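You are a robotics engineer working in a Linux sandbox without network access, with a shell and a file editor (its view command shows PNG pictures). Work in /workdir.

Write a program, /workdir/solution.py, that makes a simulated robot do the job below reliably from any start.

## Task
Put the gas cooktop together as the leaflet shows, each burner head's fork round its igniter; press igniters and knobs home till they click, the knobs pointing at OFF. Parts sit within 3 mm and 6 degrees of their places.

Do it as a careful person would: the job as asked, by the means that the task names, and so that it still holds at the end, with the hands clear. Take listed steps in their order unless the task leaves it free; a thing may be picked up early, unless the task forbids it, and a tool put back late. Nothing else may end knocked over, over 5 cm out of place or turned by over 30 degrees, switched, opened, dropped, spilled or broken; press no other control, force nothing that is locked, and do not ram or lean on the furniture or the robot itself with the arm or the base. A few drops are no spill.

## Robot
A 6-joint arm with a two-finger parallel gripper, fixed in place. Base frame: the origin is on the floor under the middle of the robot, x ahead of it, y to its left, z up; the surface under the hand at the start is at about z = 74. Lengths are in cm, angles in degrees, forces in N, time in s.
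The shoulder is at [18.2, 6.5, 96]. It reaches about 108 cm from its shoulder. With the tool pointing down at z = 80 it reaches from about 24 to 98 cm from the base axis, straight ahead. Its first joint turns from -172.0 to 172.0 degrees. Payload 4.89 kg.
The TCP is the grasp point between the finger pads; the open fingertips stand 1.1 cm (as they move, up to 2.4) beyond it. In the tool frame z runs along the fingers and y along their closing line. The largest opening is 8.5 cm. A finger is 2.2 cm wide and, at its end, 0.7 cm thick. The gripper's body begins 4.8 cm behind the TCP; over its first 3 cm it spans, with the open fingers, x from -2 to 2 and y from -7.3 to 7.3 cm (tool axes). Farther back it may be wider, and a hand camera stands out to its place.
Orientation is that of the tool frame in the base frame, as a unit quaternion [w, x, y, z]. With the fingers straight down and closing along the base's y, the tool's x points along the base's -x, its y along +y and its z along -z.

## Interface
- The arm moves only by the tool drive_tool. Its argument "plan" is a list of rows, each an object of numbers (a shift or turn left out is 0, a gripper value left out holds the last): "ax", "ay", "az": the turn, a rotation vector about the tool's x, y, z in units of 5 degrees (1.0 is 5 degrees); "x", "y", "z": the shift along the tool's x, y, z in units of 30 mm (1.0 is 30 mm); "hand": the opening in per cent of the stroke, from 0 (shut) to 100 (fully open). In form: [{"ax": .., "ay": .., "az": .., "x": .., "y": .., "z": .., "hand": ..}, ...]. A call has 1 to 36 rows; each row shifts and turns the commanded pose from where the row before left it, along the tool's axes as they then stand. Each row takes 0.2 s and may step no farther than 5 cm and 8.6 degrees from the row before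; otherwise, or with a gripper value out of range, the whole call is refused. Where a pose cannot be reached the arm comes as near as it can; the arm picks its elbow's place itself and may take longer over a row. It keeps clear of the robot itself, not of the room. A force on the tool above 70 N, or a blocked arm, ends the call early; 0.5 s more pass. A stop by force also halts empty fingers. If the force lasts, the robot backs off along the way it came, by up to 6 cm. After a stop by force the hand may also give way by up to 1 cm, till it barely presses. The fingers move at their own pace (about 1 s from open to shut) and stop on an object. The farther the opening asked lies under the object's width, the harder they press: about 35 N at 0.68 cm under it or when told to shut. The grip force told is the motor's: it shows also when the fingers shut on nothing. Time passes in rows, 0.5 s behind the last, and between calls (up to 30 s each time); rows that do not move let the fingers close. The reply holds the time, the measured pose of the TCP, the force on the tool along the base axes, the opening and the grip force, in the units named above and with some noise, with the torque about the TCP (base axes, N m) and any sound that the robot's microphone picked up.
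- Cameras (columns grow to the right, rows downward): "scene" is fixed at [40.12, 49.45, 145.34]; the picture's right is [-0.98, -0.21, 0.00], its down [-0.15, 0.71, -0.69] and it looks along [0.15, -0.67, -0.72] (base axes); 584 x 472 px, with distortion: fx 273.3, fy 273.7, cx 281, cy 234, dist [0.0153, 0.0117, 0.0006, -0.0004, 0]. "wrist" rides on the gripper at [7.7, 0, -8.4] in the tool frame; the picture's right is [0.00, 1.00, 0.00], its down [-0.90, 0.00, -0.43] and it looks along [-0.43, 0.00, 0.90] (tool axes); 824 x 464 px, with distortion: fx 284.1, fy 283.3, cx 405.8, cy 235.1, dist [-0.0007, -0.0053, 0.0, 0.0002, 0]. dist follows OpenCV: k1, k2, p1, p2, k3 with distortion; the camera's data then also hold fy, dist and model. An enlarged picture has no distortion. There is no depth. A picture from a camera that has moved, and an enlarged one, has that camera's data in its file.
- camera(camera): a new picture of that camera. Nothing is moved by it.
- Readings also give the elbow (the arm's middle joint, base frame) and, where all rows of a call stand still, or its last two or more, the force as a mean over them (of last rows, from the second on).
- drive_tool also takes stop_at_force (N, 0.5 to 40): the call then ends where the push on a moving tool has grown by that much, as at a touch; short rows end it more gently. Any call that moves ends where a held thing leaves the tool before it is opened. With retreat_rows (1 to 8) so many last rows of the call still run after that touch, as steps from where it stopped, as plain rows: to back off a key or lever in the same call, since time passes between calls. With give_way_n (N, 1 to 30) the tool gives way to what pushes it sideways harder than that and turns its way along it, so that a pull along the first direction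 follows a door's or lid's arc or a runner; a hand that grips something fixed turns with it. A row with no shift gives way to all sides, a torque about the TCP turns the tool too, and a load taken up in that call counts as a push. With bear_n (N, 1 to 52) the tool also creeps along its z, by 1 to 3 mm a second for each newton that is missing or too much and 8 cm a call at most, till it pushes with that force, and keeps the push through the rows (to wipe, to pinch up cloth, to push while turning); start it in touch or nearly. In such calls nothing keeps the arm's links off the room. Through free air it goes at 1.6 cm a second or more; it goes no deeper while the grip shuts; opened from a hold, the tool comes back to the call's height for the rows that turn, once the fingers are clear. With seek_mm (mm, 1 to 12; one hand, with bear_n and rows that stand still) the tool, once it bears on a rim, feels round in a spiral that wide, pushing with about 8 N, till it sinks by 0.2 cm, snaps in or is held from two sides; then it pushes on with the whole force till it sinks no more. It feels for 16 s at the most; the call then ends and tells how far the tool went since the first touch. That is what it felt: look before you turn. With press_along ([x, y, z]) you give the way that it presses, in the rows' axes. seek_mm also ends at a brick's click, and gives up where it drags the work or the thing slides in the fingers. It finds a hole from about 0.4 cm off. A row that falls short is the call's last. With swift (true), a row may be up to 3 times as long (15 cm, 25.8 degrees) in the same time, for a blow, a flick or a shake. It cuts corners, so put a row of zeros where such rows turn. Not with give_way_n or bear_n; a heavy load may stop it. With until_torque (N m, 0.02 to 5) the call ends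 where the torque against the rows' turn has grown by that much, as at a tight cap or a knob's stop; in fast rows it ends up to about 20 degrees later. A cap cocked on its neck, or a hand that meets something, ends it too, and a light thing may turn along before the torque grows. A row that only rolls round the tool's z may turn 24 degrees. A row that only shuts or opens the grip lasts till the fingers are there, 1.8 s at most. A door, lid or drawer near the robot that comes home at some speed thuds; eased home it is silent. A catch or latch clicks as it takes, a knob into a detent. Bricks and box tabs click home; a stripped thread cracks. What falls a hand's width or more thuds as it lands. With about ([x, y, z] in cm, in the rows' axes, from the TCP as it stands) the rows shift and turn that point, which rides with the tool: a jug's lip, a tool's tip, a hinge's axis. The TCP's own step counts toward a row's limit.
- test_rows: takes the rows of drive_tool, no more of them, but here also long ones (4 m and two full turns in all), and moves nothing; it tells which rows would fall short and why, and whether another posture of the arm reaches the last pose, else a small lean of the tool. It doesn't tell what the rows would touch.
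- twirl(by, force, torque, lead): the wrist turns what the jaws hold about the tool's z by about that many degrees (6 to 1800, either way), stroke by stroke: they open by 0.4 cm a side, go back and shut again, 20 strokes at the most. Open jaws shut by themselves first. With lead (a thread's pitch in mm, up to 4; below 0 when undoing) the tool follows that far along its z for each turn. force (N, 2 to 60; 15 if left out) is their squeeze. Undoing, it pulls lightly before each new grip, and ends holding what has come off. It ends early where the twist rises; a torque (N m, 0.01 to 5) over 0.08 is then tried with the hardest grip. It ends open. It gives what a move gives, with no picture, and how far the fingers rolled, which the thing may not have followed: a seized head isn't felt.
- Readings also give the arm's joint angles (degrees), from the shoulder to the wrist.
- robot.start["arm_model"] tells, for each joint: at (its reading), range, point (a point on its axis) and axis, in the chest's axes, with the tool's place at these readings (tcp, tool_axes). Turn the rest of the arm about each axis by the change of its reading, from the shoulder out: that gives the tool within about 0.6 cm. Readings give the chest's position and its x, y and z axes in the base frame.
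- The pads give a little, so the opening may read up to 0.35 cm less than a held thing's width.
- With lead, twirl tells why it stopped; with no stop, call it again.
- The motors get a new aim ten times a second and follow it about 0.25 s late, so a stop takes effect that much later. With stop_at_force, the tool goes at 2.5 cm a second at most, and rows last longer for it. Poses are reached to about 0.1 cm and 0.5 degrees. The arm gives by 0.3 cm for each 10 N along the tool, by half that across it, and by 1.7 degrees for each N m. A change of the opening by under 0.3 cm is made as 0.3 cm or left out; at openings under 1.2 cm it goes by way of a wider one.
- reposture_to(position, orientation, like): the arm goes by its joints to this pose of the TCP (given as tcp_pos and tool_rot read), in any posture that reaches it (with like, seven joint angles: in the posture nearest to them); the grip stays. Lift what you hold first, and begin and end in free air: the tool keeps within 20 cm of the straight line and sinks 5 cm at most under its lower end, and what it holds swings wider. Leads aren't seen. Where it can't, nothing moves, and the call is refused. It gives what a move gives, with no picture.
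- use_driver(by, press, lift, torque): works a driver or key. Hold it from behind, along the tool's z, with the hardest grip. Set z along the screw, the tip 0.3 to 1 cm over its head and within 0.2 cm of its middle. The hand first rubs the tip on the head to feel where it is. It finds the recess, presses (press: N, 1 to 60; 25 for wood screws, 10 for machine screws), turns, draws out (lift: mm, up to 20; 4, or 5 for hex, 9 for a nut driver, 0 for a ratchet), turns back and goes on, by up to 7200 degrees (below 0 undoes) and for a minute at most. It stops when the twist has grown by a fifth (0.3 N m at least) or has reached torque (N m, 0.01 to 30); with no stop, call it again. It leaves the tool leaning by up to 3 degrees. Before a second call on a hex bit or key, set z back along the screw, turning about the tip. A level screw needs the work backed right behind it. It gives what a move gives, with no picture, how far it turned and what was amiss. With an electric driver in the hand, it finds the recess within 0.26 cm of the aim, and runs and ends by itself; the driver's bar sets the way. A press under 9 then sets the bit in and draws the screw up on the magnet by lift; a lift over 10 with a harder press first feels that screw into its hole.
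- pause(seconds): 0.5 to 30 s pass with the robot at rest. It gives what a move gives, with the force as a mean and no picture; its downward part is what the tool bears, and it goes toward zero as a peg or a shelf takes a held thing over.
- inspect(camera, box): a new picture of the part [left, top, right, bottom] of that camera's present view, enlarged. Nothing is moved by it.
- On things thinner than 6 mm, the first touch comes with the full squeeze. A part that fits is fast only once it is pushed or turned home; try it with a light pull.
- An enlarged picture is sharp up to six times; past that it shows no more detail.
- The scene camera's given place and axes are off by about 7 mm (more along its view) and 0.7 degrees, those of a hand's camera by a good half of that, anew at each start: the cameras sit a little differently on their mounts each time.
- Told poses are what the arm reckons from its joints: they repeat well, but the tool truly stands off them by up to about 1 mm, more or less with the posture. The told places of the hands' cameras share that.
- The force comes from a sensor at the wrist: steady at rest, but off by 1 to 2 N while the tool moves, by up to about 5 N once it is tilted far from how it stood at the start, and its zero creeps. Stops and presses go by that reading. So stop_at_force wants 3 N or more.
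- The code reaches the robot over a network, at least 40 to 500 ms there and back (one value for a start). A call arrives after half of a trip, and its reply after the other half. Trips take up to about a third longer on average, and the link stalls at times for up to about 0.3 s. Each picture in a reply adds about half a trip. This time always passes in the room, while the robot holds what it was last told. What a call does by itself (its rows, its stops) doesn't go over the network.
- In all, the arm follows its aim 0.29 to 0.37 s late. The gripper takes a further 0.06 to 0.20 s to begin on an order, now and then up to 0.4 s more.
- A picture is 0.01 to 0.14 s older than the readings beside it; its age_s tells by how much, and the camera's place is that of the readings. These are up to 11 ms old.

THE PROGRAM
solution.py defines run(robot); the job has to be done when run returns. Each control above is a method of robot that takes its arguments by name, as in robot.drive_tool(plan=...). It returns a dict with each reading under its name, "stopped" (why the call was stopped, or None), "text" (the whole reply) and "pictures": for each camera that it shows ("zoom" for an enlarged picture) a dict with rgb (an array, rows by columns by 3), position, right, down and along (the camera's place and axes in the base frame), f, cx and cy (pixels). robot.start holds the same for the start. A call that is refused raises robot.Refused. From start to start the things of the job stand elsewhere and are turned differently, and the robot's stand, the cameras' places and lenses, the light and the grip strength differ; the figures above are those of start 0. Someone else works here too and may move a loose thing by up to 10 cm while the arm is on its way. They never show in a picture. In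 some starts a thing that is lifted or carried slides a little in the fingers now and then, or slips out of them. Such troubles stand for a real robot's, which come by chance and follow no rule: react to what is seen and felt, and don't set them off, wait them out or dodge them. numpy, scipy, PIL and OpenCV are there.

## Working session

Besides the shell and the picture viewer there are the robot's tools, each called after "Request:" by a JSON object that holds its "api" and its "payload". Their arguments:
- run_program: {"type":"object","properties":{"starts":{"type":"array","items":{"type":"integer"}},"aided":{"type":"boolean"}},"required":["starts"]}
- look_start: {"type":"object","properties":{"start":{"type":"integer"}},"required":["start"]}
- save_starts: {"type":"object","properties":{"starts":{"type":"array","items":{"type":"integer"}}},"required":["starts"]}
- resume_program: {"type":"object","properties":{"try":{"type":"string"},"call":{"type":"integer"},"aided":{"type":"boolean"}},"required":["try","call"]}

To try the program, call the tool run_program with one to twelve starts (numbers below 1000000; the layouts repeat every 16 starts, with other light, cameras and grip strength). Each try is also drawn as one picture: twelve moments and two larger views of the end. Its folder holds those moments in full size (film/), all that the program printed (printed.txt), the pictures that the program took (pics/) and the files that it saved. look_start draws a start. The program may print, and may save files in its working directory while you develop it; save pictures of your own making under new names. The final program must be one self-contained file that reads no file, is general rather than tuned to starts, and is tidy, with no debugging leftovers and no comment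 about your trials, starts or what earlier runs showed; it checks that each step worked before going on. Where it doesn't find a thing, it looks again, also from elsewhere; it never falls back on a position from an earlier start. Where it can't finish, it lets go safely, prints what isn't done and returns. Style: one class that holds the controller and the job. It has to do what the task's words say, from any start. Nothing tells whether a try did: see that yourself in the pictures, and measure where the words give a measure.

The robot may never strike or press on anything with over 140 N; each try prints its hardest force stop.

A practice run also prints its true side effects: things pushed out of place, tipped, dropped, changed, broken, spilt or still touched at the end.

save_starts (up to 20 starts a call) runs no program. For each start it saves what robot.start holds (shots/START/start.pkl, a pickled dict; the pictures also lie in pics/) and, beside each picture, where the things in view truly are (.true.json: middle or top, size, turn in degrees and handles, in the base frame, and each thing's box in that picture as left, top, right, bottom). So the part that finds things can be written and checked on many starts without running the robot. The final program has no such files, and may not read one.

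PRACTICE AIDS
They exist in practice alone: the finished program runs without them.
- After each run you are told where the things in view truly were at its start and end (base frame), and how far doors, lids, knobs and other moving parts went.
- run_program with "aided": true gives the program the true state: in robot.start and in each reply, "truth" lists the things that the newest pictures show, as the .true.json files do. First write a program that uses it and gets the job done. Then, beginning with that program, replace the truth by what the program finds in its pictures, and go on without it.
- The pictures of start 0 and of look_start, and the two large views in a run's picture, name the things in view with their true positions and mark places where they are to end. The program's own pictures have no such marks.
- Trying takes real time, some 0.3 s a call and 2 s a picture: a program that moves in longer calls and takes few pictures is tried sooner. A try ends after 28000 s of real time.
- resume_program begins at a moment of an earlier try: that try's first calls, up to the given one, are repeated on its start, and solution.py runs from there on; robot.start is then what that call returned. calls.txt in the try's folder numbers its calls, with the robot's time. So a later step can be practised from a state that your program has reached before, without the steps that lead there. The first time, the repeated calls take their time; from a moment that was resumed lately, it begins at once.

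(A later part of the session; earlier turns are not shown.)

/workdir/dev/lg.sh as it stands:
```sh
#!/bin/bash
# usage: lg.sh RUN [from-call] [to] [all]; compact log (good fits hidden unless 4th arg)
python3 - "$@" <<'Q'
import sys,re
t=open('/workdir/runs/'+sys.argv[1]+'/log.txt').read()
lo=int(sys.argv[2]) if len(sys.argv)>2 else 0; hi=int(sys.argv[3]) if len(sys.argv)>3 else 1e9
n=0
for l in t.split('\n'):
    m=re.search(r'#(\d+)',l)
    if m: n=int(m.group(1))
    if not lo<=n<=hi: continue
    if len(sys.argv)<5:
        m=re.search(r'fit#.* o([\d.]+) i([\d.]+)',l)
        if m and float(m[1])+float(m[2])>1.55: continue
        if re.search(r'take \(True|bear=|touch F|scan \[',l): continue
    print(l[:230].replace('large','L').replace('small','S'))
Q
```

Request:
{"api": "resume_program", "payload": {"try": "020_start7", "call": 95}}

```text
start 7: the program ran to its end; ended at 340 s after 72 calls; force stops 0; side effects: none; picture: runs/023_start7/film.png
truly, at the start (base frame, cm): two-burner cooktop body middle [70.0, -21.8, 77.6], turned -135.0 degrees; large drip ring middle [96.1, 17.9, 74.6], turned 8.0 degrees; large burner head middle [98.4, -14.0, 75.0], turned -165.0 degrees; large flame cap middle [92.2, -7.1, 74.7], turned 134.0 degrees; pan support middle [107.9, 0.7, 76.7], turned 145.0 degrees; chrome bezel middle [81.5, 0.4, 74.4], turned -102.0 degrees; small drip ring middle [33.6, -33.5, 74.6], turned -25.0 degrees; small burner head middle [57.7, -41.0, 75.0], turned 129.0 degrees; small flame cap middle [69.3, -60.7, 74.7], turned -20.0 degrees; pan support middle [46.3, -52.1, 76.7], turned -138.0 degrees; chrome bezel middle [51.4, -34.1, 74.4], turned 145.0 degrees; gas knob middle [74.3, 4.2, 75.5], turned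 -77.0 degrees; white igniter middle [54.7, -8.5, 74.6], turned 6.0 degrees; gas knob middle [45.5, -20.0, 75.5], turned 74.0 degrees; white igniter middle [51.2, -16.4, 74.6], turned -78.0 degrees
truly, at the end (base frame, cm): two-burner cooktop body middle [70.0, -21.8, 77.6], turned -135.0 degrees; large drip ring middle [78.5, -18.6, 79.6], turned -24.0 degrees; large burner head middle [98.4, -14.0, 75.0], turned -165.0 degrees; large flame cap middle [92.2, -7.1, 74.7], turned 134.0 degrees; pan support middle [107.9, 0.7, 76.7], turned 145.0 degrees; chrome bezel middle [81.5, 0.4, 74.4], turned -102.0 degrees; small drip ring middle [66.9, -30.3, 79.6], turned 7.0 degrees; small burner head middle [57.7, -41.0, 75.0], turned 129.0 degrees; small flame cap middle [69.3, -60.7, 74.7], turned -20.0 degrees; pan support middle [46.3, -52.1, 76.7], turned -138.0 degrees; chrome bezel middle [51.4, -34.1, 74.4], turned 145.0 degrees; gas knob middle [74.3, 4.2, 75.5], turned -77.0 degrees; white igniter middle [66.8, -33.4, 81.4], turned 30.0 degrees; gas knob middle [45.5, -20.0, 75.5], turned 74.0 degrees; white igniter middle [78.4, -22.3, 81.4], turned -153.0 degrees; igniter holder middle [57.8, -9.5, 74.8], turned -135.0 degrees
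```

```bash
cd /workdir && dev/lg.sh 023_start7 | grep -v "attitudes\|triangulate\|search\|====" | cut -c1-150 | head -40; echo "020_start15/plan098.pkl 1" > dev/res.txt
```

```text
#96 plan igniter at (1.0 -20.0 -4.41 tilt 90) cost inf  
#96 way_out ('(1.85 -20.83 -1.43|161.9 78.6 -0.0)', array([-0.37, -0.47])) 
#107 lose LOST igniter at (0.6 -20.5 -4.37 tilt 90) 
#107 roll_out True 
#111 examine ('(0.5 -20.7 -4.40 tilt 90)', 'flat', '') [5s]
#111 plan igniter at (0.5 -20.7 -4.40 tilt 90) cost inf  
#111 way_out ('(1.87 -20.84 -1.42|162.4 77.6 -0.0)', array([-0.63, -0.78])) 
#122 lose LOST igniter at (-0.2 -21.5 -4.37 tilt 90) 
#122 roll_out True 
#126 examine ('(-0.1 -21.4 -4.40 tilt 90)', 'flat', '') [5s]
#126 plan igniter at (-0.1 -21.4 -4.40 tilt 90) cost 2.8 w1.2 tilt 0->0 open 1.8 STAGE (22.7 -16.4 -4.40 tilt 90) 
#138 lower (True, '(0.05 -0.01 -0.03|0.2 -0.3 -0.4)', 'Fz', 1.1) 
#141 plan igniter at (22.7 -16.4 -4.40 tilt 90) cost 0.8 w1.2 tilt 55->35 open 3.0 seat 
#161 lower (True, '(-0.06 -0.04 -0.12|0.4 0.5 0.2)', 'Fz', 12.4) 
```

Request:
{"api": "resume_program", "payload": {"try": "020_start15", "call": 98}}

```text
start 15: the program ran to its end; ended at 270 s after 40 calls; force stops 0; side effects: none; picture: runs/024_start15/film.png
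truly, at the start (base frame, cm): two-burner cooktop body middle [72.4, -24.5, 77.6], turned -134.0 degrees; large drip ring middle [87.2, 19.1, 74.6], turned 135.0 degrees; large burner head middle [94.1, -5.2, 75.0], turned -155.0 degrees; large flame cap middle [73.2, 4.3, 74.7], turned 179.0 degrees; pan support middle [108.3, 5.5, 76.7], turned 126.0 degrees; chrome bezel middle [64.4, -0.6, 74.4], turned 90.0 degrees; small drip ring middle [30.1, -45.1, 74.6], turned -146.0 degrees; small burner head middle [60.2, -49.6, 75.0], turned 72.0 degrees; small flame cap middle [57.2, -41.7, 74.7], turned 44.0 degrees; pan support middle [47.5, -65.8, 76.7], turned 163.0 degrees; chrome bezel middle [42.6, -39.4, 74.4], turned 112.0 degrees; gas knob middle [78.0, 10.6, 75.5], turned -59.0 degrees; white igniter middle [57.9, -4.8, 74.6], turned -148.0 degrees; gas knob middle [40.1, -29.8, 75.5], turned -25.0 degrees; white igniter middle [66.3, -8.5, 74.6], turned -92.0 degrees; igniter holder middle [57.8, -9.6, 74.8], turned -135.0 degrees
truly, at the end (base frame, cm): two-burner cooktop body middle [72.4, -24.5, 77.6], turned -134.0 degrees; large drip ring middle [80.9, -21.3, 79.6], turned 106.0 degrees; large burner head middle [94.1, -5.2, 75.0], turned -155.0 degrees; large flame cap middle [73.2, 4.3, 74.7], turned 179.0 degrees; pan support middle [108.3, 5.5, 76.7], turned 126.0 degrees; chrome bezel middle [64.4, -0.6, 74.4], turned 90.0 degrees; small drip ring middle [69.4, -32.9, 79.6], turned -101.0 degrees; small burner head middle [60.2, -49.6, 75.0], turned 72.0 degrees; small flame cap middle [57.2, -41.7, 74.7], turned 44.0 degrees; pan support middle [47.5, -65.8, 76.7], turned 163.0 degrees; chrome bezel middle [42.6, -39.4, 74.4], turned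 112.0 degrees; gas knob middle [78.0, 10.6, 75.5], turned -59.0 degrees; white igniter middle [69.4, -36.2, 81.4], turned -123.0 degrees; gas knob middle [40.1, -29.8, 75.5], turned -25.0 degrees; white igniter middle [80.9, -25.0, 81.4], turned -147.0 degrees; gas cooktop leaflet middle [87.8, -49.3, 87.3], turned -140.0 degrees
```

```bash
cd /workdir && dev/lg.sh 024_start15 0 999 all | grep -v "attitudes\|triangulate\|search\|====" | cut -c1-150 | head -40
```

```text
#99 plan igniter at (-3.4 -24.5 -4.40 tilt 90) cost 4.9 w2.9 tilt 15->30 open 4.7 STAGE (13.1 -19.7 -4.40 tilt 90) [4s]
   fit#101 igniter d=(0.02 0.04 -0.02|-0.1 0.0 -0.0) o1.00 i1.00 s1.00 
#106 take (True, 'w', 2.87) 
   fit#108 igniter d=(-0.01 -0.02 0.00|0.2 1.1 -0.0) o0.98 i1.00 s1.00 
   #111 stop=4 stop: row 8: touch F [0.2, -0.3, 2.3] w 2.87 z 76.72 
#111 lower (True, '(-0.04 0.05 0.05|0.1 -0.3 -0.2)', 'Fz', 2.3) 
#114 plan igniter at (13.1 -19.7 -4.40 tilt 90) cost 0.9 w1.2 tilt 55->35 open 3.0 seat 
   fit#116 igniter d=(-0.03 -0.02 0.13|0.6 0.0 0.0) o0.99 i0.99 s1.00 
#121 take (True, 'w', 1.16) 
   fit#123 hob d=(-0.02 -0.00 0.04|0.0 0.0 0.0) o1.00 i0.88 s0.29 
   fit#124 igniter d=(-0.05 -0.01 0.09|-0.2 0.3 -0.0) o0.81 i0.96 s0.81 
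   #127 stop=4 stop: row 8: touch F [0.2, -1.1, 0.0] w 1.16 z 83.63 
   #128 bear=5 stop:  F [0.0, 0.3, 3.9] w 1.16 z 83.63 
   #129 bear=8 seek=3 stop: row 8: it sank and bears again, or is held from two sides F [0.4, -1.1, 1.0] w 1.16 z 82.97 
   #130 bear=14 stop:  F [-1.7, 1.5, 12.6] w 1.16 z 82.84 snap
#132 lower (True, '(-0.06 -0.05 0.07|0.3 0.3 0.1)', 'Fz', 7.8) 
   fit#136 igniter d=(0.06 -0.02 0.07|0.1 0.4 -0.0) o1.00 i0.69 s0.77 
```

```bash
cd /workdir; ls; ls runs; cat dev/build.sh; wc -l src/*.py
```

```text
__pycache__
dev
pics
runs
shots
solution.py
src
src_v1
start0
t_over.py
v
002_start1
003_start0
004_start0
005_start0
006_start0
007_start0
008_start1
009_start3
010_start0
011_start0
012_start1
012_start2
012_start3
012_start4
012_start5
012_start6
012_start7
012_start8
013_start0
014_start0
014_start1
015_start0
016_start2
016_start3
017_start2
017_start4
018_start2
019_start2
020_start14
020_start15
020_start7
020_start9
021_start7
022_start14
023_start7
024_start15
#!/bin/bash
# usage: build.sh [hook [extra]]
cd /workdir; cat src/*.py > dev/sol.py; cat dev/sol.py ${1:+dev/$1.py} ${2:+dev/$2.py} > solution.py; python3 -m py_compile solution.py
  516 src/a_geom.py
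  234 src/b_arm.py
  493 src/c_see.py
  540 src/d_job.py
 1783 total
```

```bash
cd /workdir; dev/build.sh hook_dbg; cat dev/hook_dbg.py | head -80; cat dev/lgs.sh; cat dev/x_drop.py
```

```text
import time as _t, pickle as _pk, builtins as _b, traceback as _tb
np.set_printoptions(precision=2,suppress=True,linewidth=170,legacy='1.25')
_log=open('log.txt','w')
def _p(*a): _b.print(*a,file=_log,flush=True)
def _ps(m): return '(%.2f %.2f %.2f|%.1f %.1f %.1f)'%(*m[:3,3],*turn_of(m))
def _pt(m): return '(%.1f %.1f %.2f tilt %.0f)'%(*m[:3,3],between(m[:3,2],UP))
class _Rob:
    def __init__(s,r): s._r=r; s.n=0; s.start=r.start; s.Refused=r.Refused
    def __getattr__(s,k):
        f=getattr(s._r,k)
        def g(**kw):
            s.n+=1; o=f(**kw); s.last=o
            if kw.get('plan',[{}])[0].get('hand')==0: s.shut=o['width']
            if k not in('camera','inspect'):
                opt=' '.join('%s=%s'%(a[:4],b) for a,b in kw.items() if a not in('plan','press_along'))
                st=(o.get('stopped') or '').split(';')[0].replace('the force on the tool changed by as much as was asked','touch').replace('stopped in ','')
                if st or o.get('heard') or 'bear_n' in kw: _p('   #%d'%s.n,opt,'stop:',st,'F',o['force'],'w',o['width'],'z',o['tcp_pos'][2],o.get('heard',''))
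            return o
        return g
class Dev(Assembler):
    quiet=False
    def picture(self,data):
        p=Assembler.picture(data); p.rgb=data['rgb']; p.n=getattr(self.robot,'n',0); return p
    def dump(self,tag,**k):
        cl=lambda p:{a:b for a,b in vars(p).items() if a not in('tone','colour','edges','rays','layers')}
        k={a:([cl(q) for q in b] if a=='pictures' else b) for a,b in k.items()}
        _pk.dump(dict(k,things=[dict(name=t.name,pose=t.pose,flat=t.flat,seat=next((i for i,x in enumerate(SEATS) if x is t.seat),None)) for t in self.things if t is not self.held],hob=self.hob,bench=self.bench,fixtures=[p for _,p in self.fixtures],me=self.mount_error,fingers=self.fingers,ground=self.ground),open('%s%03d.pkl'%(tag,self.robot.n),'wb'))
    def fit(self,views,shape,guess,spread,reach,frame,gap=0.15):
        place,q=super().fit(views,shape,guess,spread,reach,frame,gap)
        if not self.quiet:
            name=next((n for n,m in KINDS.items() if m.shape is shape),'hob' if shape is HOB else '?')
            picture,screens=views[-1]
            _p('   fit#%d %s d=%s o%.2f i%.2f s%.2f'%(picture.n,name,_ps(inv(guess)@place),q.outline,q.inner,q.shown),'mark %.2f'%self.mark_shows(picture,place) if name=='knob' else '')
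            im=np.ascontiguousarray(picture.rgb).copy(); seen=inv(self.eye(picture))@place
            pts=edges_of(shape,inv(seen)[:3,3],gap)[0]; pts=pts[~self.hidden(picture,carry(place,pts),screens)]
            for u,v in to_pixels(picture,carry(seen,pts)):
                if 0<=u<im.shape[1] and 0<=v<im.shape[0]: cv2.circle(im,(int(round(u)),int(round(v))),1,(255,0,255),-1)
            cv2.imwrite('fit%03d.jpg'%picture.n,im[...,::-1])
            if q.outline+q.inner<1.5 and name!='?': self.dump('weak',pictures=[p for p,_ in views],name=name,guess=guess,place=place,spread=spread,reach=reach,frame=frame)
        return place,q
def _wrap(name,fmt=None,quiet=False,pre=None):
    f=getattr(Dev,name)
    def g(self,*a,**k):
        if pre: pre(self,*a,**k)
        old=self.quiet; self.quiet=old or quiet; t=_t.process_time()
        r=f(self,*a,**k); self.quiet=old; t=_t.process_time()-t
        if fmt:
            m=fmt(self,r,*a,**k)
            if m is not None: _p('#%d %s %s'%(self.robot.n,name,m),'[%.0fs]'%t if t>3 else '')
        return r
    setattr(Dev,name,g)
_rel=lambda s,m:_ps(inv(s.hob)@m)
_rt=lambda s,m:_pt(inv(s.hob)@m)
_wrap('scan',lambda s,r,*a:[(round(x[0],2),x[1]) for x in r],True)
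_wrap('scan_fallen',lambda s,r,p,n,*a:(n,[(round(x.score,2),round(x.weight,1),_rt(s,x.place)) for x in r[:4]]),True,lambda s,p,n,c,r:s.dump('hunt',pictures=[p],name=n,centre=c,radius=r))
_wrap('attitudes',lambda s,r,*a:[_rt(s,x) for x in r[:2]],True,lambda s,p,n,m:s.dump('att',pictures=[p],name=n,rough=m))
_wrap('triangulate',lambda s,r,*a:r.score and (round(r.score,2),round(r.weight,1),_rt(s,r.place)),True,lambda s,p,n,g:s.dump('tri',pictures=p,name=n,guesses=g))
_wrap('examine',lambda s,r,*a:r and (_rt(s,s.things[-1].pose),'flat' if s.things[-1].flat else '','SEATED' if s.things[-1].seat else ''))
_wrap('disturbed',lambda s,r,*a:[t.name for t in r] or None,True)
_wrap('find_hob',lambda s,r:r,True); _wrap('find_leaflet',lambda s,r:[_ps(inv(s.bench)@p) for _,p in s.fixtures],True)
_wrap('calibrate',lambda s,r:(r,_ps(s.hob),_ps(s.mount_error))); _wrap('find_fingers',lambda s,r:_ps(s.fingers))
_wrap('survey',lambda s,r:'missing %s'%s.missing())
_wrap('search',lambda s,r,n,l:'%s missing %s'%(n,s.missing()))
_wrap('lose',lambda s,r,t:'LOST %s at %s'%(t.name,_rt(s,t.pose)))
_wrap('plan',lambda s,r,t,seat:'%s at %s cost %.1f '%(t.name,_rt(s,t.pose),r.cost)+('' if r.cost==np.inf else 'w%.1f tilt %.0f->%.0f open %.1f %s'%(r.source.grip.width,between((t.pose@spin(r.source.turn)@r.source.grip.tool)[:3,2],-UP),between((r.goal@spin(r.target.turn)@r.source.grip.tool)[:3,2],-UP),r.source.opening,'seat' if r.seat else 'STAGE '+_rt(s,r.goal))),pre=lambda s,t,seat:s.dump('plan',thing=[i for i,x in enumerate(s.things) if x is t][0],seat=[i for i,x in enumerate(SEATS) if x is seat][0]))
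_wrap('take',lambda s,r,*a:(r,'w',getattr(s.robot,'shut',None)))
_wrap('gauge',lambda s,r:None if r else 'GAUGE FAILED')
_wrap('lower',lambda s,r,g,seat,f:(r,_ps(inv(g)@s.tool@s.held.in_hand) if s.held else '','Fz',s.force[2]))
_wrap('set_down',lambda s,r,*a:None if r else r)
_wrap('press_again',lambda s,r,t:t.name+' '+s.sounds)
_wrap('port_turn',lambda s,r,*a:None if s.quiet or abs(r)<1 else '%.1f'%r)
_wrap('fork_turn',lambda s,r,*a:None if s.quiet or r==0 else str(r))
_wrap('way_out',lambda s,r,t:r and (_rel(s,r.tool),(inv(s.hob)@r.roll@s.hob)[:2,3]))
_wrap('roll_out',lambda s,r,t:r)
_wrap('put_back',lambda s,r:'')
_wrap('verify',lambda s,r,t:None if r else r)
_wrap('travel',lambda s,r,t:None if r else r)
_wrap('review',lambda s,r:r)
#!/bin/bash
/workdir/dev/lg.sh "$@" | grep -v "====\|lower (True\|plan .*seat $\|find_\|calibrate (True\|hob d=\|? d="
# practice only: lets parts fall on purpose to exercise the recovery
class Drop(Dev):
    drops={}
    def travel(self,target):
        if self.held is not None and self.drops.get(len(self.open_seats()),0)<1 and self.rng.random()<0.8:
            self.drops[len(self.open_seats())]=1
            self.map_heights(); way=self.route(self.aim,target)
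            if way:
                way=way[:2+int(self.rng.random()*(len(way)-3))]; poses=[self.aim]
                for tool in way: poses+=self.leg(poses[-1],tool,2.5)
                if not self.drive(poses[1:]): return False
                if KINDS[self.held.name].radius<5:
                    t=raised(self.aim,2+2*self.rng.random())@pitch(self.rng.uniform(-45,45))
                    if self.posture(t).fits and self.room(t,self.skin())>0: self.move(t)
                _p('#%d INJECT DROP'%self.robot.n,self.held.name,_rt(self,self.tool@self.held.in_hand))
                self.set_fingers(self.held.grip.width+1.2); self.reply['stopped']='left the tool'
                return False
        return super().travel(target)
def run(robot):
    a=Drop(_Rob(robot)); a.rng=np.random.default_rng(int(abs(robot.start['tcp_pos'][0])*1000)); _go(a)
```

```bash
cd /workdir; cat src/d_job.py
```

```text
    # ------------------------------------------------------------ keeping track of the parts

    def missing(self):
        names = [thing.name for thing in self.things]
        return [name for name, model in KINDS.items() if names.count(name) < model.count]

    def open_seats(self):
        return [seat for seat in SEATS if not any(thing.seat is seat for thing in self.things)]

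    def on_seat(self, place, seat):
        miss, period = inv(self.hob @ seat.place) @ place, KINDS[seat.name].period
        twist = abs((heading(miss[:3, 0]) + period / 2) % period - period / 2) if period else 0
        return norm(miss[:3, 3]) < 0.27 and max(between(miss[:3, 2], UP), twist) < 4.5

    def lose(self, thing):
        """Takes a part off the list, to be looked for near where it last was."""
        self.things = [other for other in self.things if other is not thing]
        self.strays.append((thing.name, thing.pose))

    def close_up(self, name, place, margin=0.8):
        points = carry(place, hull_of(name))
        return self.snap(np.vstack([points + margin * step for step in (*np.eye(3), *-np.eye(3))]))

    def confirm(self, thing):
        """Measures a part anew from where the hand is; tells whether it is still in its place."""
        picture = self.close_up(thing.name, thing.pose)
        if thing.flat:
            place, score = self.fit_resting(picture, thing.name, thing.pose, 0.5, thing)
        else:
            place, score = self.fit_part([picture], thing.name, thing.pose, NEAR, 0.4, thing)
        if thing.seat:
            return score > SURE and self.on_seat(place, thing.seat)
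        if score > SURE:
            thing.pose = place
        return score > SURE

    def verify(self, thing):
        """Confirms a part from here, or else from other sides; failing that, it counts as lost."""
        if self.confirm(thing) or any(self.view(thing.pose[:3, 3], 32, turn, SLANTS) and self.confirm(thing)
                                      for turn in (45, -45)):
            return True
        self.lose(thing)
        return False

    def note(self, found):
        """Has a closer look at each find and lists those that bear it."""
        found = sorted(found, key=lambda entry: -entry[0])
        while found:
            _, name, place = found[0]
            near = [norm(entry[2][:3, 3] - place[:3, 3]) < 1.2 for entry in found]
            rivals = {entry[1]: entry[2] for entry, close in zip(found[::-1], near[::-1]) if close}
            found = [entry for entry, close in zip(found, near) if not close]
            if not self.vacant(place, KINDS[name].radius) or not set(rivals) & set(self.missing()):
                continue
            picture = self.close_up(name, place, 1.3)
            fits = {name: self.fit_resting(picture, name, place, 0.4) for name, place in rivals.items()}
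            name = max(fits, key=lambda name: fits[name][1])
            if fits[name][1] > SURE and name in self.missing():
                self.things.append(Record(name=name, pose=fits[name][0], flat=True, seat=None))

    def examine(self, name, rough):
        """Makes out from two sides how a fallen part lies, and lists it if that holds up."""
        middle, first = carry(rough, middle_of(name)), self.close_up(name, rough, 1.5)
        guesses = self.attitudes(first, name, rough)
        side = np.cross(middle - self.arm.base, middle - self.eye(first)[:3, 3])[2]
        if not guesses or not self.view(middle, 32, np.copysign(60, -side), SLANTS):
            return False
        fit = self.triangulate([first, self.close_up(name, guesses[0], 2.5)], name, guesses)
        if fit.score < SURE:
            return False
        place = fit.place
        thing = Record(name=name, pose=place, flat=False, seat=None)
        for seat in self.open_seats():
            if seat.name == name and self.on_seat(place, seat) and (not seat.clicks or id(seat) in self.clicked):
                thing.seat = seat
        for level in (self.hob[2, 3] - DECK, self.hob[2, 3]):
            flat = laid_flat(name, place, level)
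            if not thing.seat and abs(flat[2, 3] - place[2, 3]) < 0.3 and between(flat[:3, 2], place[:3, 2]) < 5:
                thing.pose, thing.flat = flat, True
        self.things.append(thing)
        return True

    def patches(self):
        spots = ((0, -19), (-36, -12), (-36, 14), (36, -12), (36, 14), (0, 18), (22, 2), (-22, 2),
                 (-52, 0), (-20, -22), (20, -22), (52, 0), (52, 24), (22, 26), (-22, 26), (-52, 24))
        return [carry(self.bench, (x, y, -DECK)) for x, y in spots]

    def survey(self):
        """Looks at one patch of the table after another until all parts are listed."""
        for point in self.patches():
            if self.missing() and self.view(point, 42):
                self.note(self.scan(self.snap(self.around(point, 19)), point, 30))

    def disturbed(self, picture, point):
        """The listed things near the point that should show in the picture and do not."""
        doubtful = []
        for thing in self.things:
            hull = carry(thing.pose, hull_of(thing.name))
            shows = (inside(picture, to_pixels(picture, carry(inv(self.eye(picture)), hull)))
                     & ~self.hidden(picture, hull, self.screens(picture, thing)))
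            if (norm(thing.pose[:2, 3] - point[:2]) < 18 and shows.mean() > 0.7
                    and self.fit_part([picture], thing.name, thing.pose, NEAR, 0.3, thing)[1] < SURE
                    and not self.confirm(thing)):
                doubtful.append(thing)
        return doubtful

    def search(self, name, last):
        """Looks for a missing part, however it may lie: at and round its last pose first, then all over."""
        self.map_heights()
        if (name in self.missing() and abs(self.headroom(carry(last, hull_of(name)), TIGHT) + 0.5) < 1
                and self.view(last[:3, 3], 32, 0, SLANTS) and self.examine(name, last)):
            return
        last = np.array([*last[:2, 3], self.hob[2, 3] - DECK])
        others = sorted([self.hob[:3, 3] - DECK * UP] + self.patches(), key=lambda point: norm(point - last))
        for point, turn in [(last, 0), (last, 50), (last, -50)] + [(point, 0) for point in others]:
            if name not in self.missing():
                return
            if not self.view(point, 40, turn):
                continue
            picture = self.snap(self.around(point, 19))
            self.note(self.scan(picture, point, 30))
            doubtful = self.disturbed(picture, point) if turn == 0 else []
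            if name in self.missing():
                tried = []
                for fit in self.scan_fallen(picture, name, point, 24):
                    middle = carry(fit.place, middle_of(name))
                    if len(tried) < 3 and all(norm(middle[:2] - other[:2]) > 2 for other in tried):
                        if (not tried or self.travel(picture.tool)) and self.examine(name, fit.place):
                            break
                        tried.append(middle)
            for thing in doubtful:
                self.verify(thing)

    # ------------------------------------------------------------ choosing a hold

    def holds(self, name, place, grips, seated=False):
        """The ways to have the hand on a part at that place, one for each grip that serves; best first."""
        turns, found = np.arange(0, 360, KINDS[name].period or 15), []
        for hold in grips:
            choices = []
            for turn in turns:
                tool = raised(place, hold.drop * seated) @ spin(turn) @ hold.tool @ inv(self.fingers)
                slope = abs(tool[2, 1])
                if tool[2, 2] > -0.5 or slope > 0.45:
                    continue
                arm = self.posture(tool)
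                shut = carry(tool @ self.fingers, hand_points(hold.width, reach_of(hold.width))[0])
                if not (arm.fits and self.posture(raised(tool, 9)).fits) or self.headroom(shut, TIGHT) < 0:
                    continue
                strain = (abs(arm.roll) / 200) ** 2 + max(0, 30 - arm.bend) / 15 + 3 * slope
                for play in ((0.9, 0.5) if seated else (1.8, 1.0, 0.6)):
                    opening = min(8.4, max(1.7, hold.width + play))
                    cost = self.crowding(tool, hand_points(opening, reach_of(hold.width))) + strain + 0.3 / play
                    if cost < np.inf and slope < play / 4:
                        choices.append(Record(cost=cost, turn=turn, opening=opening, grip=hold))
            found += sorted(choices, key=lambda choice: choice.cost)[:1]
        return sorted(found, key=lambda choice: choice.cost + choice.grip.cost)

    def pair(self, sources, targets):
        """The cheapest grip that serves at both ends; one that has failed costs more."""
        pairs = [Record(cost=a.cost + b.cost + a.grip.cost + 1.5 * self.failed.count(id(a.grip)), source=a, target=b)
                 for a, b in product(sources, targets) if a.grip is b.grip]
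        return min(pairs, key=lambda pair: pair.cost, default=Record(cost=np.inf))

    def inland(self, point):
        """How far a point lies within the area that the parts have shown to be table."""
        outline = cv2.convexHull(self.ground[:, :2].astype(np.float32))
        return cv2.pointPolygonTest(outline, (float(point[0]), float(point[1])), True)

    def free_spots(self, thing, margin):
        """Places on the table, among the parts, where this one could be put down; nearest first."""
        room, spots = KINDS[thing.name].radius + margin, []
        grid = [carry(self.bench, (x, y, -DECK)) for x, y in product(range(-48, 49, 2), range(-24, 13, 2))]
        for spot in sorted(grid, key=lambda spot: norm(spot - thing.pose[:3, 3])):
            if (self.inland(spot) > 0.3 and all(norm(spot - other) > 4 for other in spots)
                    and self.headroom(np.vstack([self.around(spot, room * k / 3) for k in (1, 2, 3)]), WIDE) > -0.1):
                spots.append(spot)
        return spots[:25]

    def stopovers(self, thing, sources, targets):
        """For one free spot after another, the plans to lay the part there and take it anew."""
        model = KINDS[thing.name]
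        grips = list({id(choice.grip): choice.grip for choice in sources[:30] + targets[:30]}.values())
        for spot in self.free_spots(thing, 1.5):
            plans = []
            for turn in range(0, model.period or 1 + 359 * (model.rest[2, 2] < 0.5), 30):
                goal = pose(spot, (0, 0, turn)) @ model.rest
                stops = self.holds(thing.name, goal, grips)
                plan = self.pair(sources, stops)
                plan.cost = 1.5 + 0.5 * plan.cost + self.pair(stops, targets).cost
                plan.goal, plan.seat, plan.topples = goal, None, False
                plans.append(plan)
            yield plans

    def rightings(self, thing, sources):
        """Likewise, to turn a fallen part as far upright as the hand can, and let it settle."""
        for spot in self.free_spots(thing, 2.5):
            plans = []
            for source, lean, azimuth in product(sources[:20], (15, 30, 45, 55, 63), range(0, 360, 30)):
                tilt = source.grip.tilt - np.copysign(lean, source.grip.tilt)
                if 25 < abs(tilt) < 59:
                    goal = facing(azimuth, tilt) @ inv(source.grip.tool)
                    hull = carry(goal, hull_of(thing.name))
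                    goal = pose(spot - (*hull.mean(0)[:2], hull[:, 2].min())) @ goal
                    plan = self.pair([source], self.holds(thing.name, goal, [source.grip]))
                    plan.cost += lean / 15
                    plan.goal, plan.seat, plan.topples = goal, None, True
                    plans.append(plan)
            yield plans

    @staticmethod
    def cheapest(best, batches, enough):
        for plans in batches:
            best = min([best] + plans, key=lambda plan: plan.cost)
            if best.cost < enough:
                break
            enough += 0.25
        return best

    def plan(self, thing, seat):
        """How to take the part and where to: its seat, or else a place for taking it anew."""
        self.map_heights(thing)
        goal, grips = self.hob @ seat.place, GRIPS[thing.name]
        sources = self.holds(thing.name, thing.pose, grips)
        targets = self.holds(thing.name, goal, [hold for hold in grips if not hold.righting], True)
        best = self.pair(sources, targets)
        best.goal, best.seat, best.topples = goal, seat, False
        if best.cost > 2.5 and sources and targets:
            best = self.cheapest(best, self.stopovers(thing, sources, targets), 3)
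        if best.cost == np.inf:
            best = self.cheapest(best, self.rightings(thing, [s for s in sources if s.grip.righting]), 5)
        return best

    def way_out(self, thing):
        """For a part on its side with no room round it: where to set the shut fingertips on it, and their stroke."""
        hull, axis = carry(thing.pose, hull_of(thing.name)), thing.pose[:3, 2]
        top = hull[hull[:, 2] > hull[:, 2].max() - 0.05].mean(0)
        tips, reach = hand_points(0, reach_of(0)), reach_of(0)
        ways = sorted((sign * unit(np.cross(axis, UP)) for sign in (1, -1)), key=lambda way: -self.inland(top + way))
        for length, way in product((1, 1.5, 2, 3, 4), ways * int(abs(axis[2]) < 0.3)):
            steps = [pose(share * way) for share in np.linspace(0.5, length, 6)]
            if (all(self.headroom(carry(step, hull), TIGHT) > -0.15 for step in steps)
                    and self.holds(thing.name, steps[-1] @ thing.pose, GRIPS[thing.name])):
                for back, along, turn in product((0.6, 0.3, 0, -0.3), (0, 0.35, -0.35), (0, 180)):
                    tool = pose(top - back * way) @ facing(heading(way) + turn) @ pose((0, along, -reach))
                    tool, roll = tool @ inv(self.fingers), pose(min(length, 0.9 + back) * way)
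                    if all(self.possible(stop) and self.crowding(stop, tips) < np.inf
                           for stop in (tool, roll @ tool, roll @ roll @ tool)):
                        return Record(offset=tool[:3, 3] - thing.pose[:3, 3], tool=tool, roll=roll)
        return None

    # ------------------------------------------------------------ taking and setting down

    def roll_out(self, thing):
        """Rolls a part towards where it can be taken; tells whether there was a way to try."""
        self.map_heights(thing)
        way = self.way_out(thing)
        if way is None or not self.travel(raised(way.tool, 7)):
            return False
        if self.verify(thing) and self.travel(raised(way.tool, 7)):
            way.tool[:3, 3] = thing.pose[:3, 3] + way.offset
            self.set_fingers(0)
            if self.descend(way.tool, (3, 0.5), step=0.5, stop_at_force=5):
                self.descend(way.tool, (-0.6,), step=0.1, stop_at_force=3)
                self.bear(3, path=self.leg(self.aim, way.roll @ way.roll @ self.aim, 0.15))
                self.move(raised(self.aim, 0.6), step=0.1)
            self.rise(7)
            self.set_fingers(8.5)
            thing.pose = way.roll @ thing.pose
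            self.lose(thing)
        return True

    def take(self, thing, choice):
        """Picks a part up; tells whether it is in the hand."""
        thing.pose = thing.pose @ spin(choice.turn)
        hold = choice.grip.tool @ inv(self.fingers)
        hover = raised(thing.pose @ hold, 7)
        if not self.travel(hover):
            self.failed.append(id(choice.grip))
            return False
        if not self.verify(thing) or norm(turn_of(inv(hover) @ thing.pose @ hold)) > 20:
            return False
        if norm((self.tool - hover)[:3, 3]) > 1 and not self.travel(hover):
            return False
        self.set_fingers(choice.opening)
        target = thing.pose @ hold
        if self.move(raised(target, 5), step=1.0) and self.descend(target, (1.5, 0), step=0.5, stop_at_force=5):
            self.set_fingers(0)
            if max(0.2, choice.grip.width - 0.55) < self.width < choice.grip.width + 0.3:
                thing.in_hand = inv(self.tool) @ thing.pose
                thing.in_hand[1, 3] = inv(hold)[1, 3]
                thing.grip, thing.taken_at, self.held = choice.grip, self.tool, thing
                return True
            self.set_fingers(choice.opening)
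        self.rise(7)
        self.set_fingers(8.5)
        self.failed.append(id(choice.grip))
        self.lose(thing)
        return False

    def holding(self):
        """Whether the part is still in the hand; one that has slipped out counts as lost."""
        thing = self.held
        if thing is not None and ("left the tool" in str(self.reply["stopped"])
                                  or self.width < max(0.2, thing.grip.width - 0.55)):
            self.let_go(thing.grip.width + 0.8)
            self.lose(thing)
        return self.held is not None

    def gauge(self):
        """Measures how the part sits in the fingers, where it may have slid."""
        thing = self.held
        for margin, spread, reach in ((0.8, NEAR, 0.4), (2.0, (0.4, 0.05, 0.4, 2, 7, 3), 1.5)):
            picture = self.close_up(thing.name, self.tool @ thing.in_hand, margin)
            guess = picture.tool @ thing.in_hand
            pads = picture.tool @ pose((0, 0, reach_of(self.width) - 0.5))
            place, score = self.fit_part([picture], thing.name, guess, spread, reach, thing,
                                         None if spread is NEAR else pads)
            if spread is not NEAR:
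                place, score = self.fit_part([picture], thing.name, place, NEAR, 0.3, thing)
            if score > SURE + 0.2 * (spread is NEAR):
                thing.in_hand = inv(picture.tool) @ place
                return True
        return False

    @staticmethod
    def askew(thing):
        """By how much a held part has turned in the fingers."""
        return norm(turn_of(thing.in_hand @ thing.grip.tool))

    def sight_hob(self, point):
        """How far the cooktop seems shifted from here, near a point on it; None if it is not there."""
        picture = self.snap(self.around(point, 9))
        place, quality = self.fit([(picture, self.screens(picture, HOB))], HOB, self.hob,
                                  (0.1, 0.1, 0.02, 0, 0, 0.15), 0.35, pose(point))
        return place @ inv(self.hob) if quality.inner > 0.5 else None

    def let_go(self, opening):
        thing = self.held
        thing.pose, thing.flat, self.held = self.tool @ thing.in_hand, False, None
        self.set_fingers(opening)
        self.rise(7)
        self.set_fingers(8.5)

    def bear(self, force, seek=0, path=()):
        """Pushes straight down with that force, feeling round for a hole or going along a path if given."""
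        options = {"seek_mm": seek} if seek else {}
        self.drive([self.aim] * (8 if force < 10 else 12) + list(path), bear_n=force,
                   press_along=(-self.aim[2, :3]).tolist(), **options)

    def ease(self, force):
        """Takes that push off again."""
        self.move(raised(self.aim, 0.02 * force))

    def press_home(self):
        """Pushes harder and harder until the part clicks."""
        for force in (14, 22, 32, 42):
            self.bear(force)
            if not self.holding():
                return False
            self.read(self.robot.pause(seconds=0.5))
            if "snap" in self.sounds or "click" in self.sounds:
                break
        self.ease(force)
        return "snap" in self.sounds or "click" in self.sounds

    def unclipped(self):
        """The parts that had clicked home and near which a pop has been heard since."""
        return [thing for thing in self.things if thing.seat and thing.seat.clicks
                and any(norm(thing.pose[:2, 3] - pop[:2]) < 11 for pop in self.pops)]

    def press_again(self, thing):
        self.map_heights(thing)
        grips = [hold for hold in GRIPS[thing.name] if not hold.righting]
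        choices = self.holds(thing.name, raised(thing.pose, -0.3), grips)
        if choices and self.take(thing, choices[0]):
            self.sounds = ""
            self.press_home()
            if self.holding():
                self.let_go(choices[0].opening)
                thing.pose = self.hob @ thing.seat.place

    def lower(self, goal, seat, feel):
        """Lowers the held part until it stands, feeling for the way in if allowed; tells whether it is down."""
        target = goal @ inv(self.held.in_hand)
        drop, entry = (self.held.grip.drop, seat.entry) if seat else (0, 0.3)
        slack = drop + (0.45 if seat and seat.clicks else 0.2 if seat else 0.5)
        self.sounds = ""
        if not (self.possible(target) and self.descend(target, (entry + 0.7, entry + 0.3), step=0.4, stop_at_force=6)):
            return False
        self.descend(target, [drop - 0.05 if drop else -0.25], step=0.12, stop_at_force=4)
        pushed = 0
        for force, seek in ((5, 0), (8, 3))[:1 + feel]:
            if seat and self.holding() and self.tool[2, 3] - target[2, 3] > slack:
                self.bear(force, seek)
                pushed = 0 if self.reply["stopped"] else force
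        if not self.holding() or (seat and self.unclipped()) or self.tool[2, 3] - target[2, 3] > slack:
            return False
        if seat and seat.clicks:
            return self.press_home()
        if pushed:
            self.ease(pushed)
        return True

    def set_down(self, plan):
        """Takes the held part to the plan's goal and lets it go there; tells whether that worked."""
        thing, seat = self.held, plan.seat
        for attempt in range(3):
            goal = (self.hob @ seat.place if seat else plan.goal) @ spin(plan.target.turn)
            hover = raised(goal, (seat.entry if seat else 0.3) + 1.0)
            arrived = self.travel(hover @ inv(thing.in_hand))
            if self.holding() and arrived:
                shift = self.sight_hob(goal[:3, 3]) if seat else np.eye(4)
                if shift is None and attempt == 0:
                    self.place_hob()
                else:
                    goal = goal if shift is None else shift @ goal
                    self.gauge()
                    feel = attempt == 2 or bool(seat and seat.clicks)
                    if self.askew(thing) <= 18 and self.lower(goal, seat, feel) and self.holding():
                        self.let_go(plan.target.opening)
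                        thing.pose, thing.flat, thing.seat = goal, seat is None, seat
                        return True
            if self.holding():
                self.rise(3)
            if not self.holding() or (seat and self.unclipped()) or self.askew(thing) > 18:
                break
        return False

    def put_back(self):
        """Sets the held part down, however it now sits in the fingers, where it was taken."""
        thing = self.held
        self.map_heights()
        sag = max(0, -self.headroom(carry(thing.taken_at @ thing.in_hand, hull_of(thing.name)), SUNK))
        self.travel(raised(thing.taken_at, 2 + sag))
        if self.holding():
            self.move(raised(self.aim, thing.taken_at[2, 3] - self.aim[2, 3]), step=0.3, stop_at_force=6)
            self.let_go(thing.grip.width + 0.8)
            self.lose(thing)

    # ------------------------------------------------------------ the job

    def advance(self, seat):
        """Brings a part one move nearer to the seat; tells whether there was a way to try."""
        if not any(thing.name == seat.name and not thing.seat for thing in self.things):
            self.search(seat.name, self.hob @ seat.place)
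        loose = [thing for thing in self.things if thing.name == seat.name and not thing.seat]
        for thing in sorted(loose, key=lambda thing: norm((thing.pose - self.hob @ seat.place)[:3, 3])):
            plan = self.plan(thing, seat)
            if plan.cost == np.inf:
                continue
            if not self.take(thing, plan.source):
                return True
            self.clicked = [key for key in self.clicked if key != id(seat)]
            if not self.set_down(plan):
                if self.held is not None:
                    self.failed.append(id(thing.grip))
                    self.put_back()
            elif plan.topples:
                self.lose(thing)
            elif plan.seat:
                self.clicked.append(id(seat))
                self.verify(thing)
            return True
        if any(self.roll_out(thing) for thing in loose):
            return True
        for thing in loose:
            self.lose(thing)
        return False

    def place_hob(self):
        return self.find_hob() and self.calibrate()

    def prepare(self):
        """Finds the cooktop, the leaflet and the parts, and measures the hand and its camera."""
        self.set_fingers(8.5)
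        if not self.find_hob():
            return False
        self.bench = min((self.hob @ spin(turn) for turn in (0, 90, 180, 270)),
                         key=lambda frame: between(frame[:3, 1], self.hob[:3, 3] - self.arm.base))
        self.find_leaflet()
        if not (self.calibrate() or self.place_hob()):
            return False
        self.bench[2, 3] = self.hob[2, 3]
        self.find_fingers()
        self.survey()
        self.strays = [(name, pose(self.patches()[0] + 10 * UP)) for name in self.missing() if name in GRIPS]
        self.ground = np.array([self.hob[:3, 3]] + [thing.pose[:3, 3] for thing in self.things])
        return True

    def review(self):
        """Looks the finished cooktop over; tells whether all parts still sit in their places."""
        for burner in BURNERS:
            self.view(carry(self.hob, (burner.centre[0], 0, 1)), 34, tilts=SLANTS)
            for thing in list(self.things):
                if thing.seat and thing.seat.size == burner.size:
                    self.verify(thing)
        return not self.open_seats()

    def assemble(self):
        moves, dead_ends = [], 0
        for _ in range(70):
            for _ in range(6):
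                if self.strays:
                    self.search(*self.strays.pop(0))
            loosened, self.pops = self.unclipped(), []
            for thing in loosened:
                self.press_again(thing)
            if not self.open_seats():
                if self.review():
                    return
                continue
            seat = self.open_seats()[0]
            moves.append(id(seat))
            if moves.count(id(seat)) == 1:
                self.failed, dead_ends = [], 0
            dead_ends += not self.advance(seat)
            if dead_ends > 2 or moves.count(id(seat)) > 14:
                return

    def work(self):
        try:
            if self.prepare():
                self.assemble()
            else:
                print("The cooktop was not found.")
        except self.robot.Refused as refusal:
            print("The robot refused a move:", refusal)
            self.aim = self.tool.copy()
            if self.held is not None:
                self.put_back()
        if self.bench is not None:
            self.view(self.hob[:3, 3], 42)
        for seat in self.open_seats():
            print(f"Not done: the {seat.name} for the {seat.size} burner.")


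def run(robot):
    Assembler(robot).work()
```

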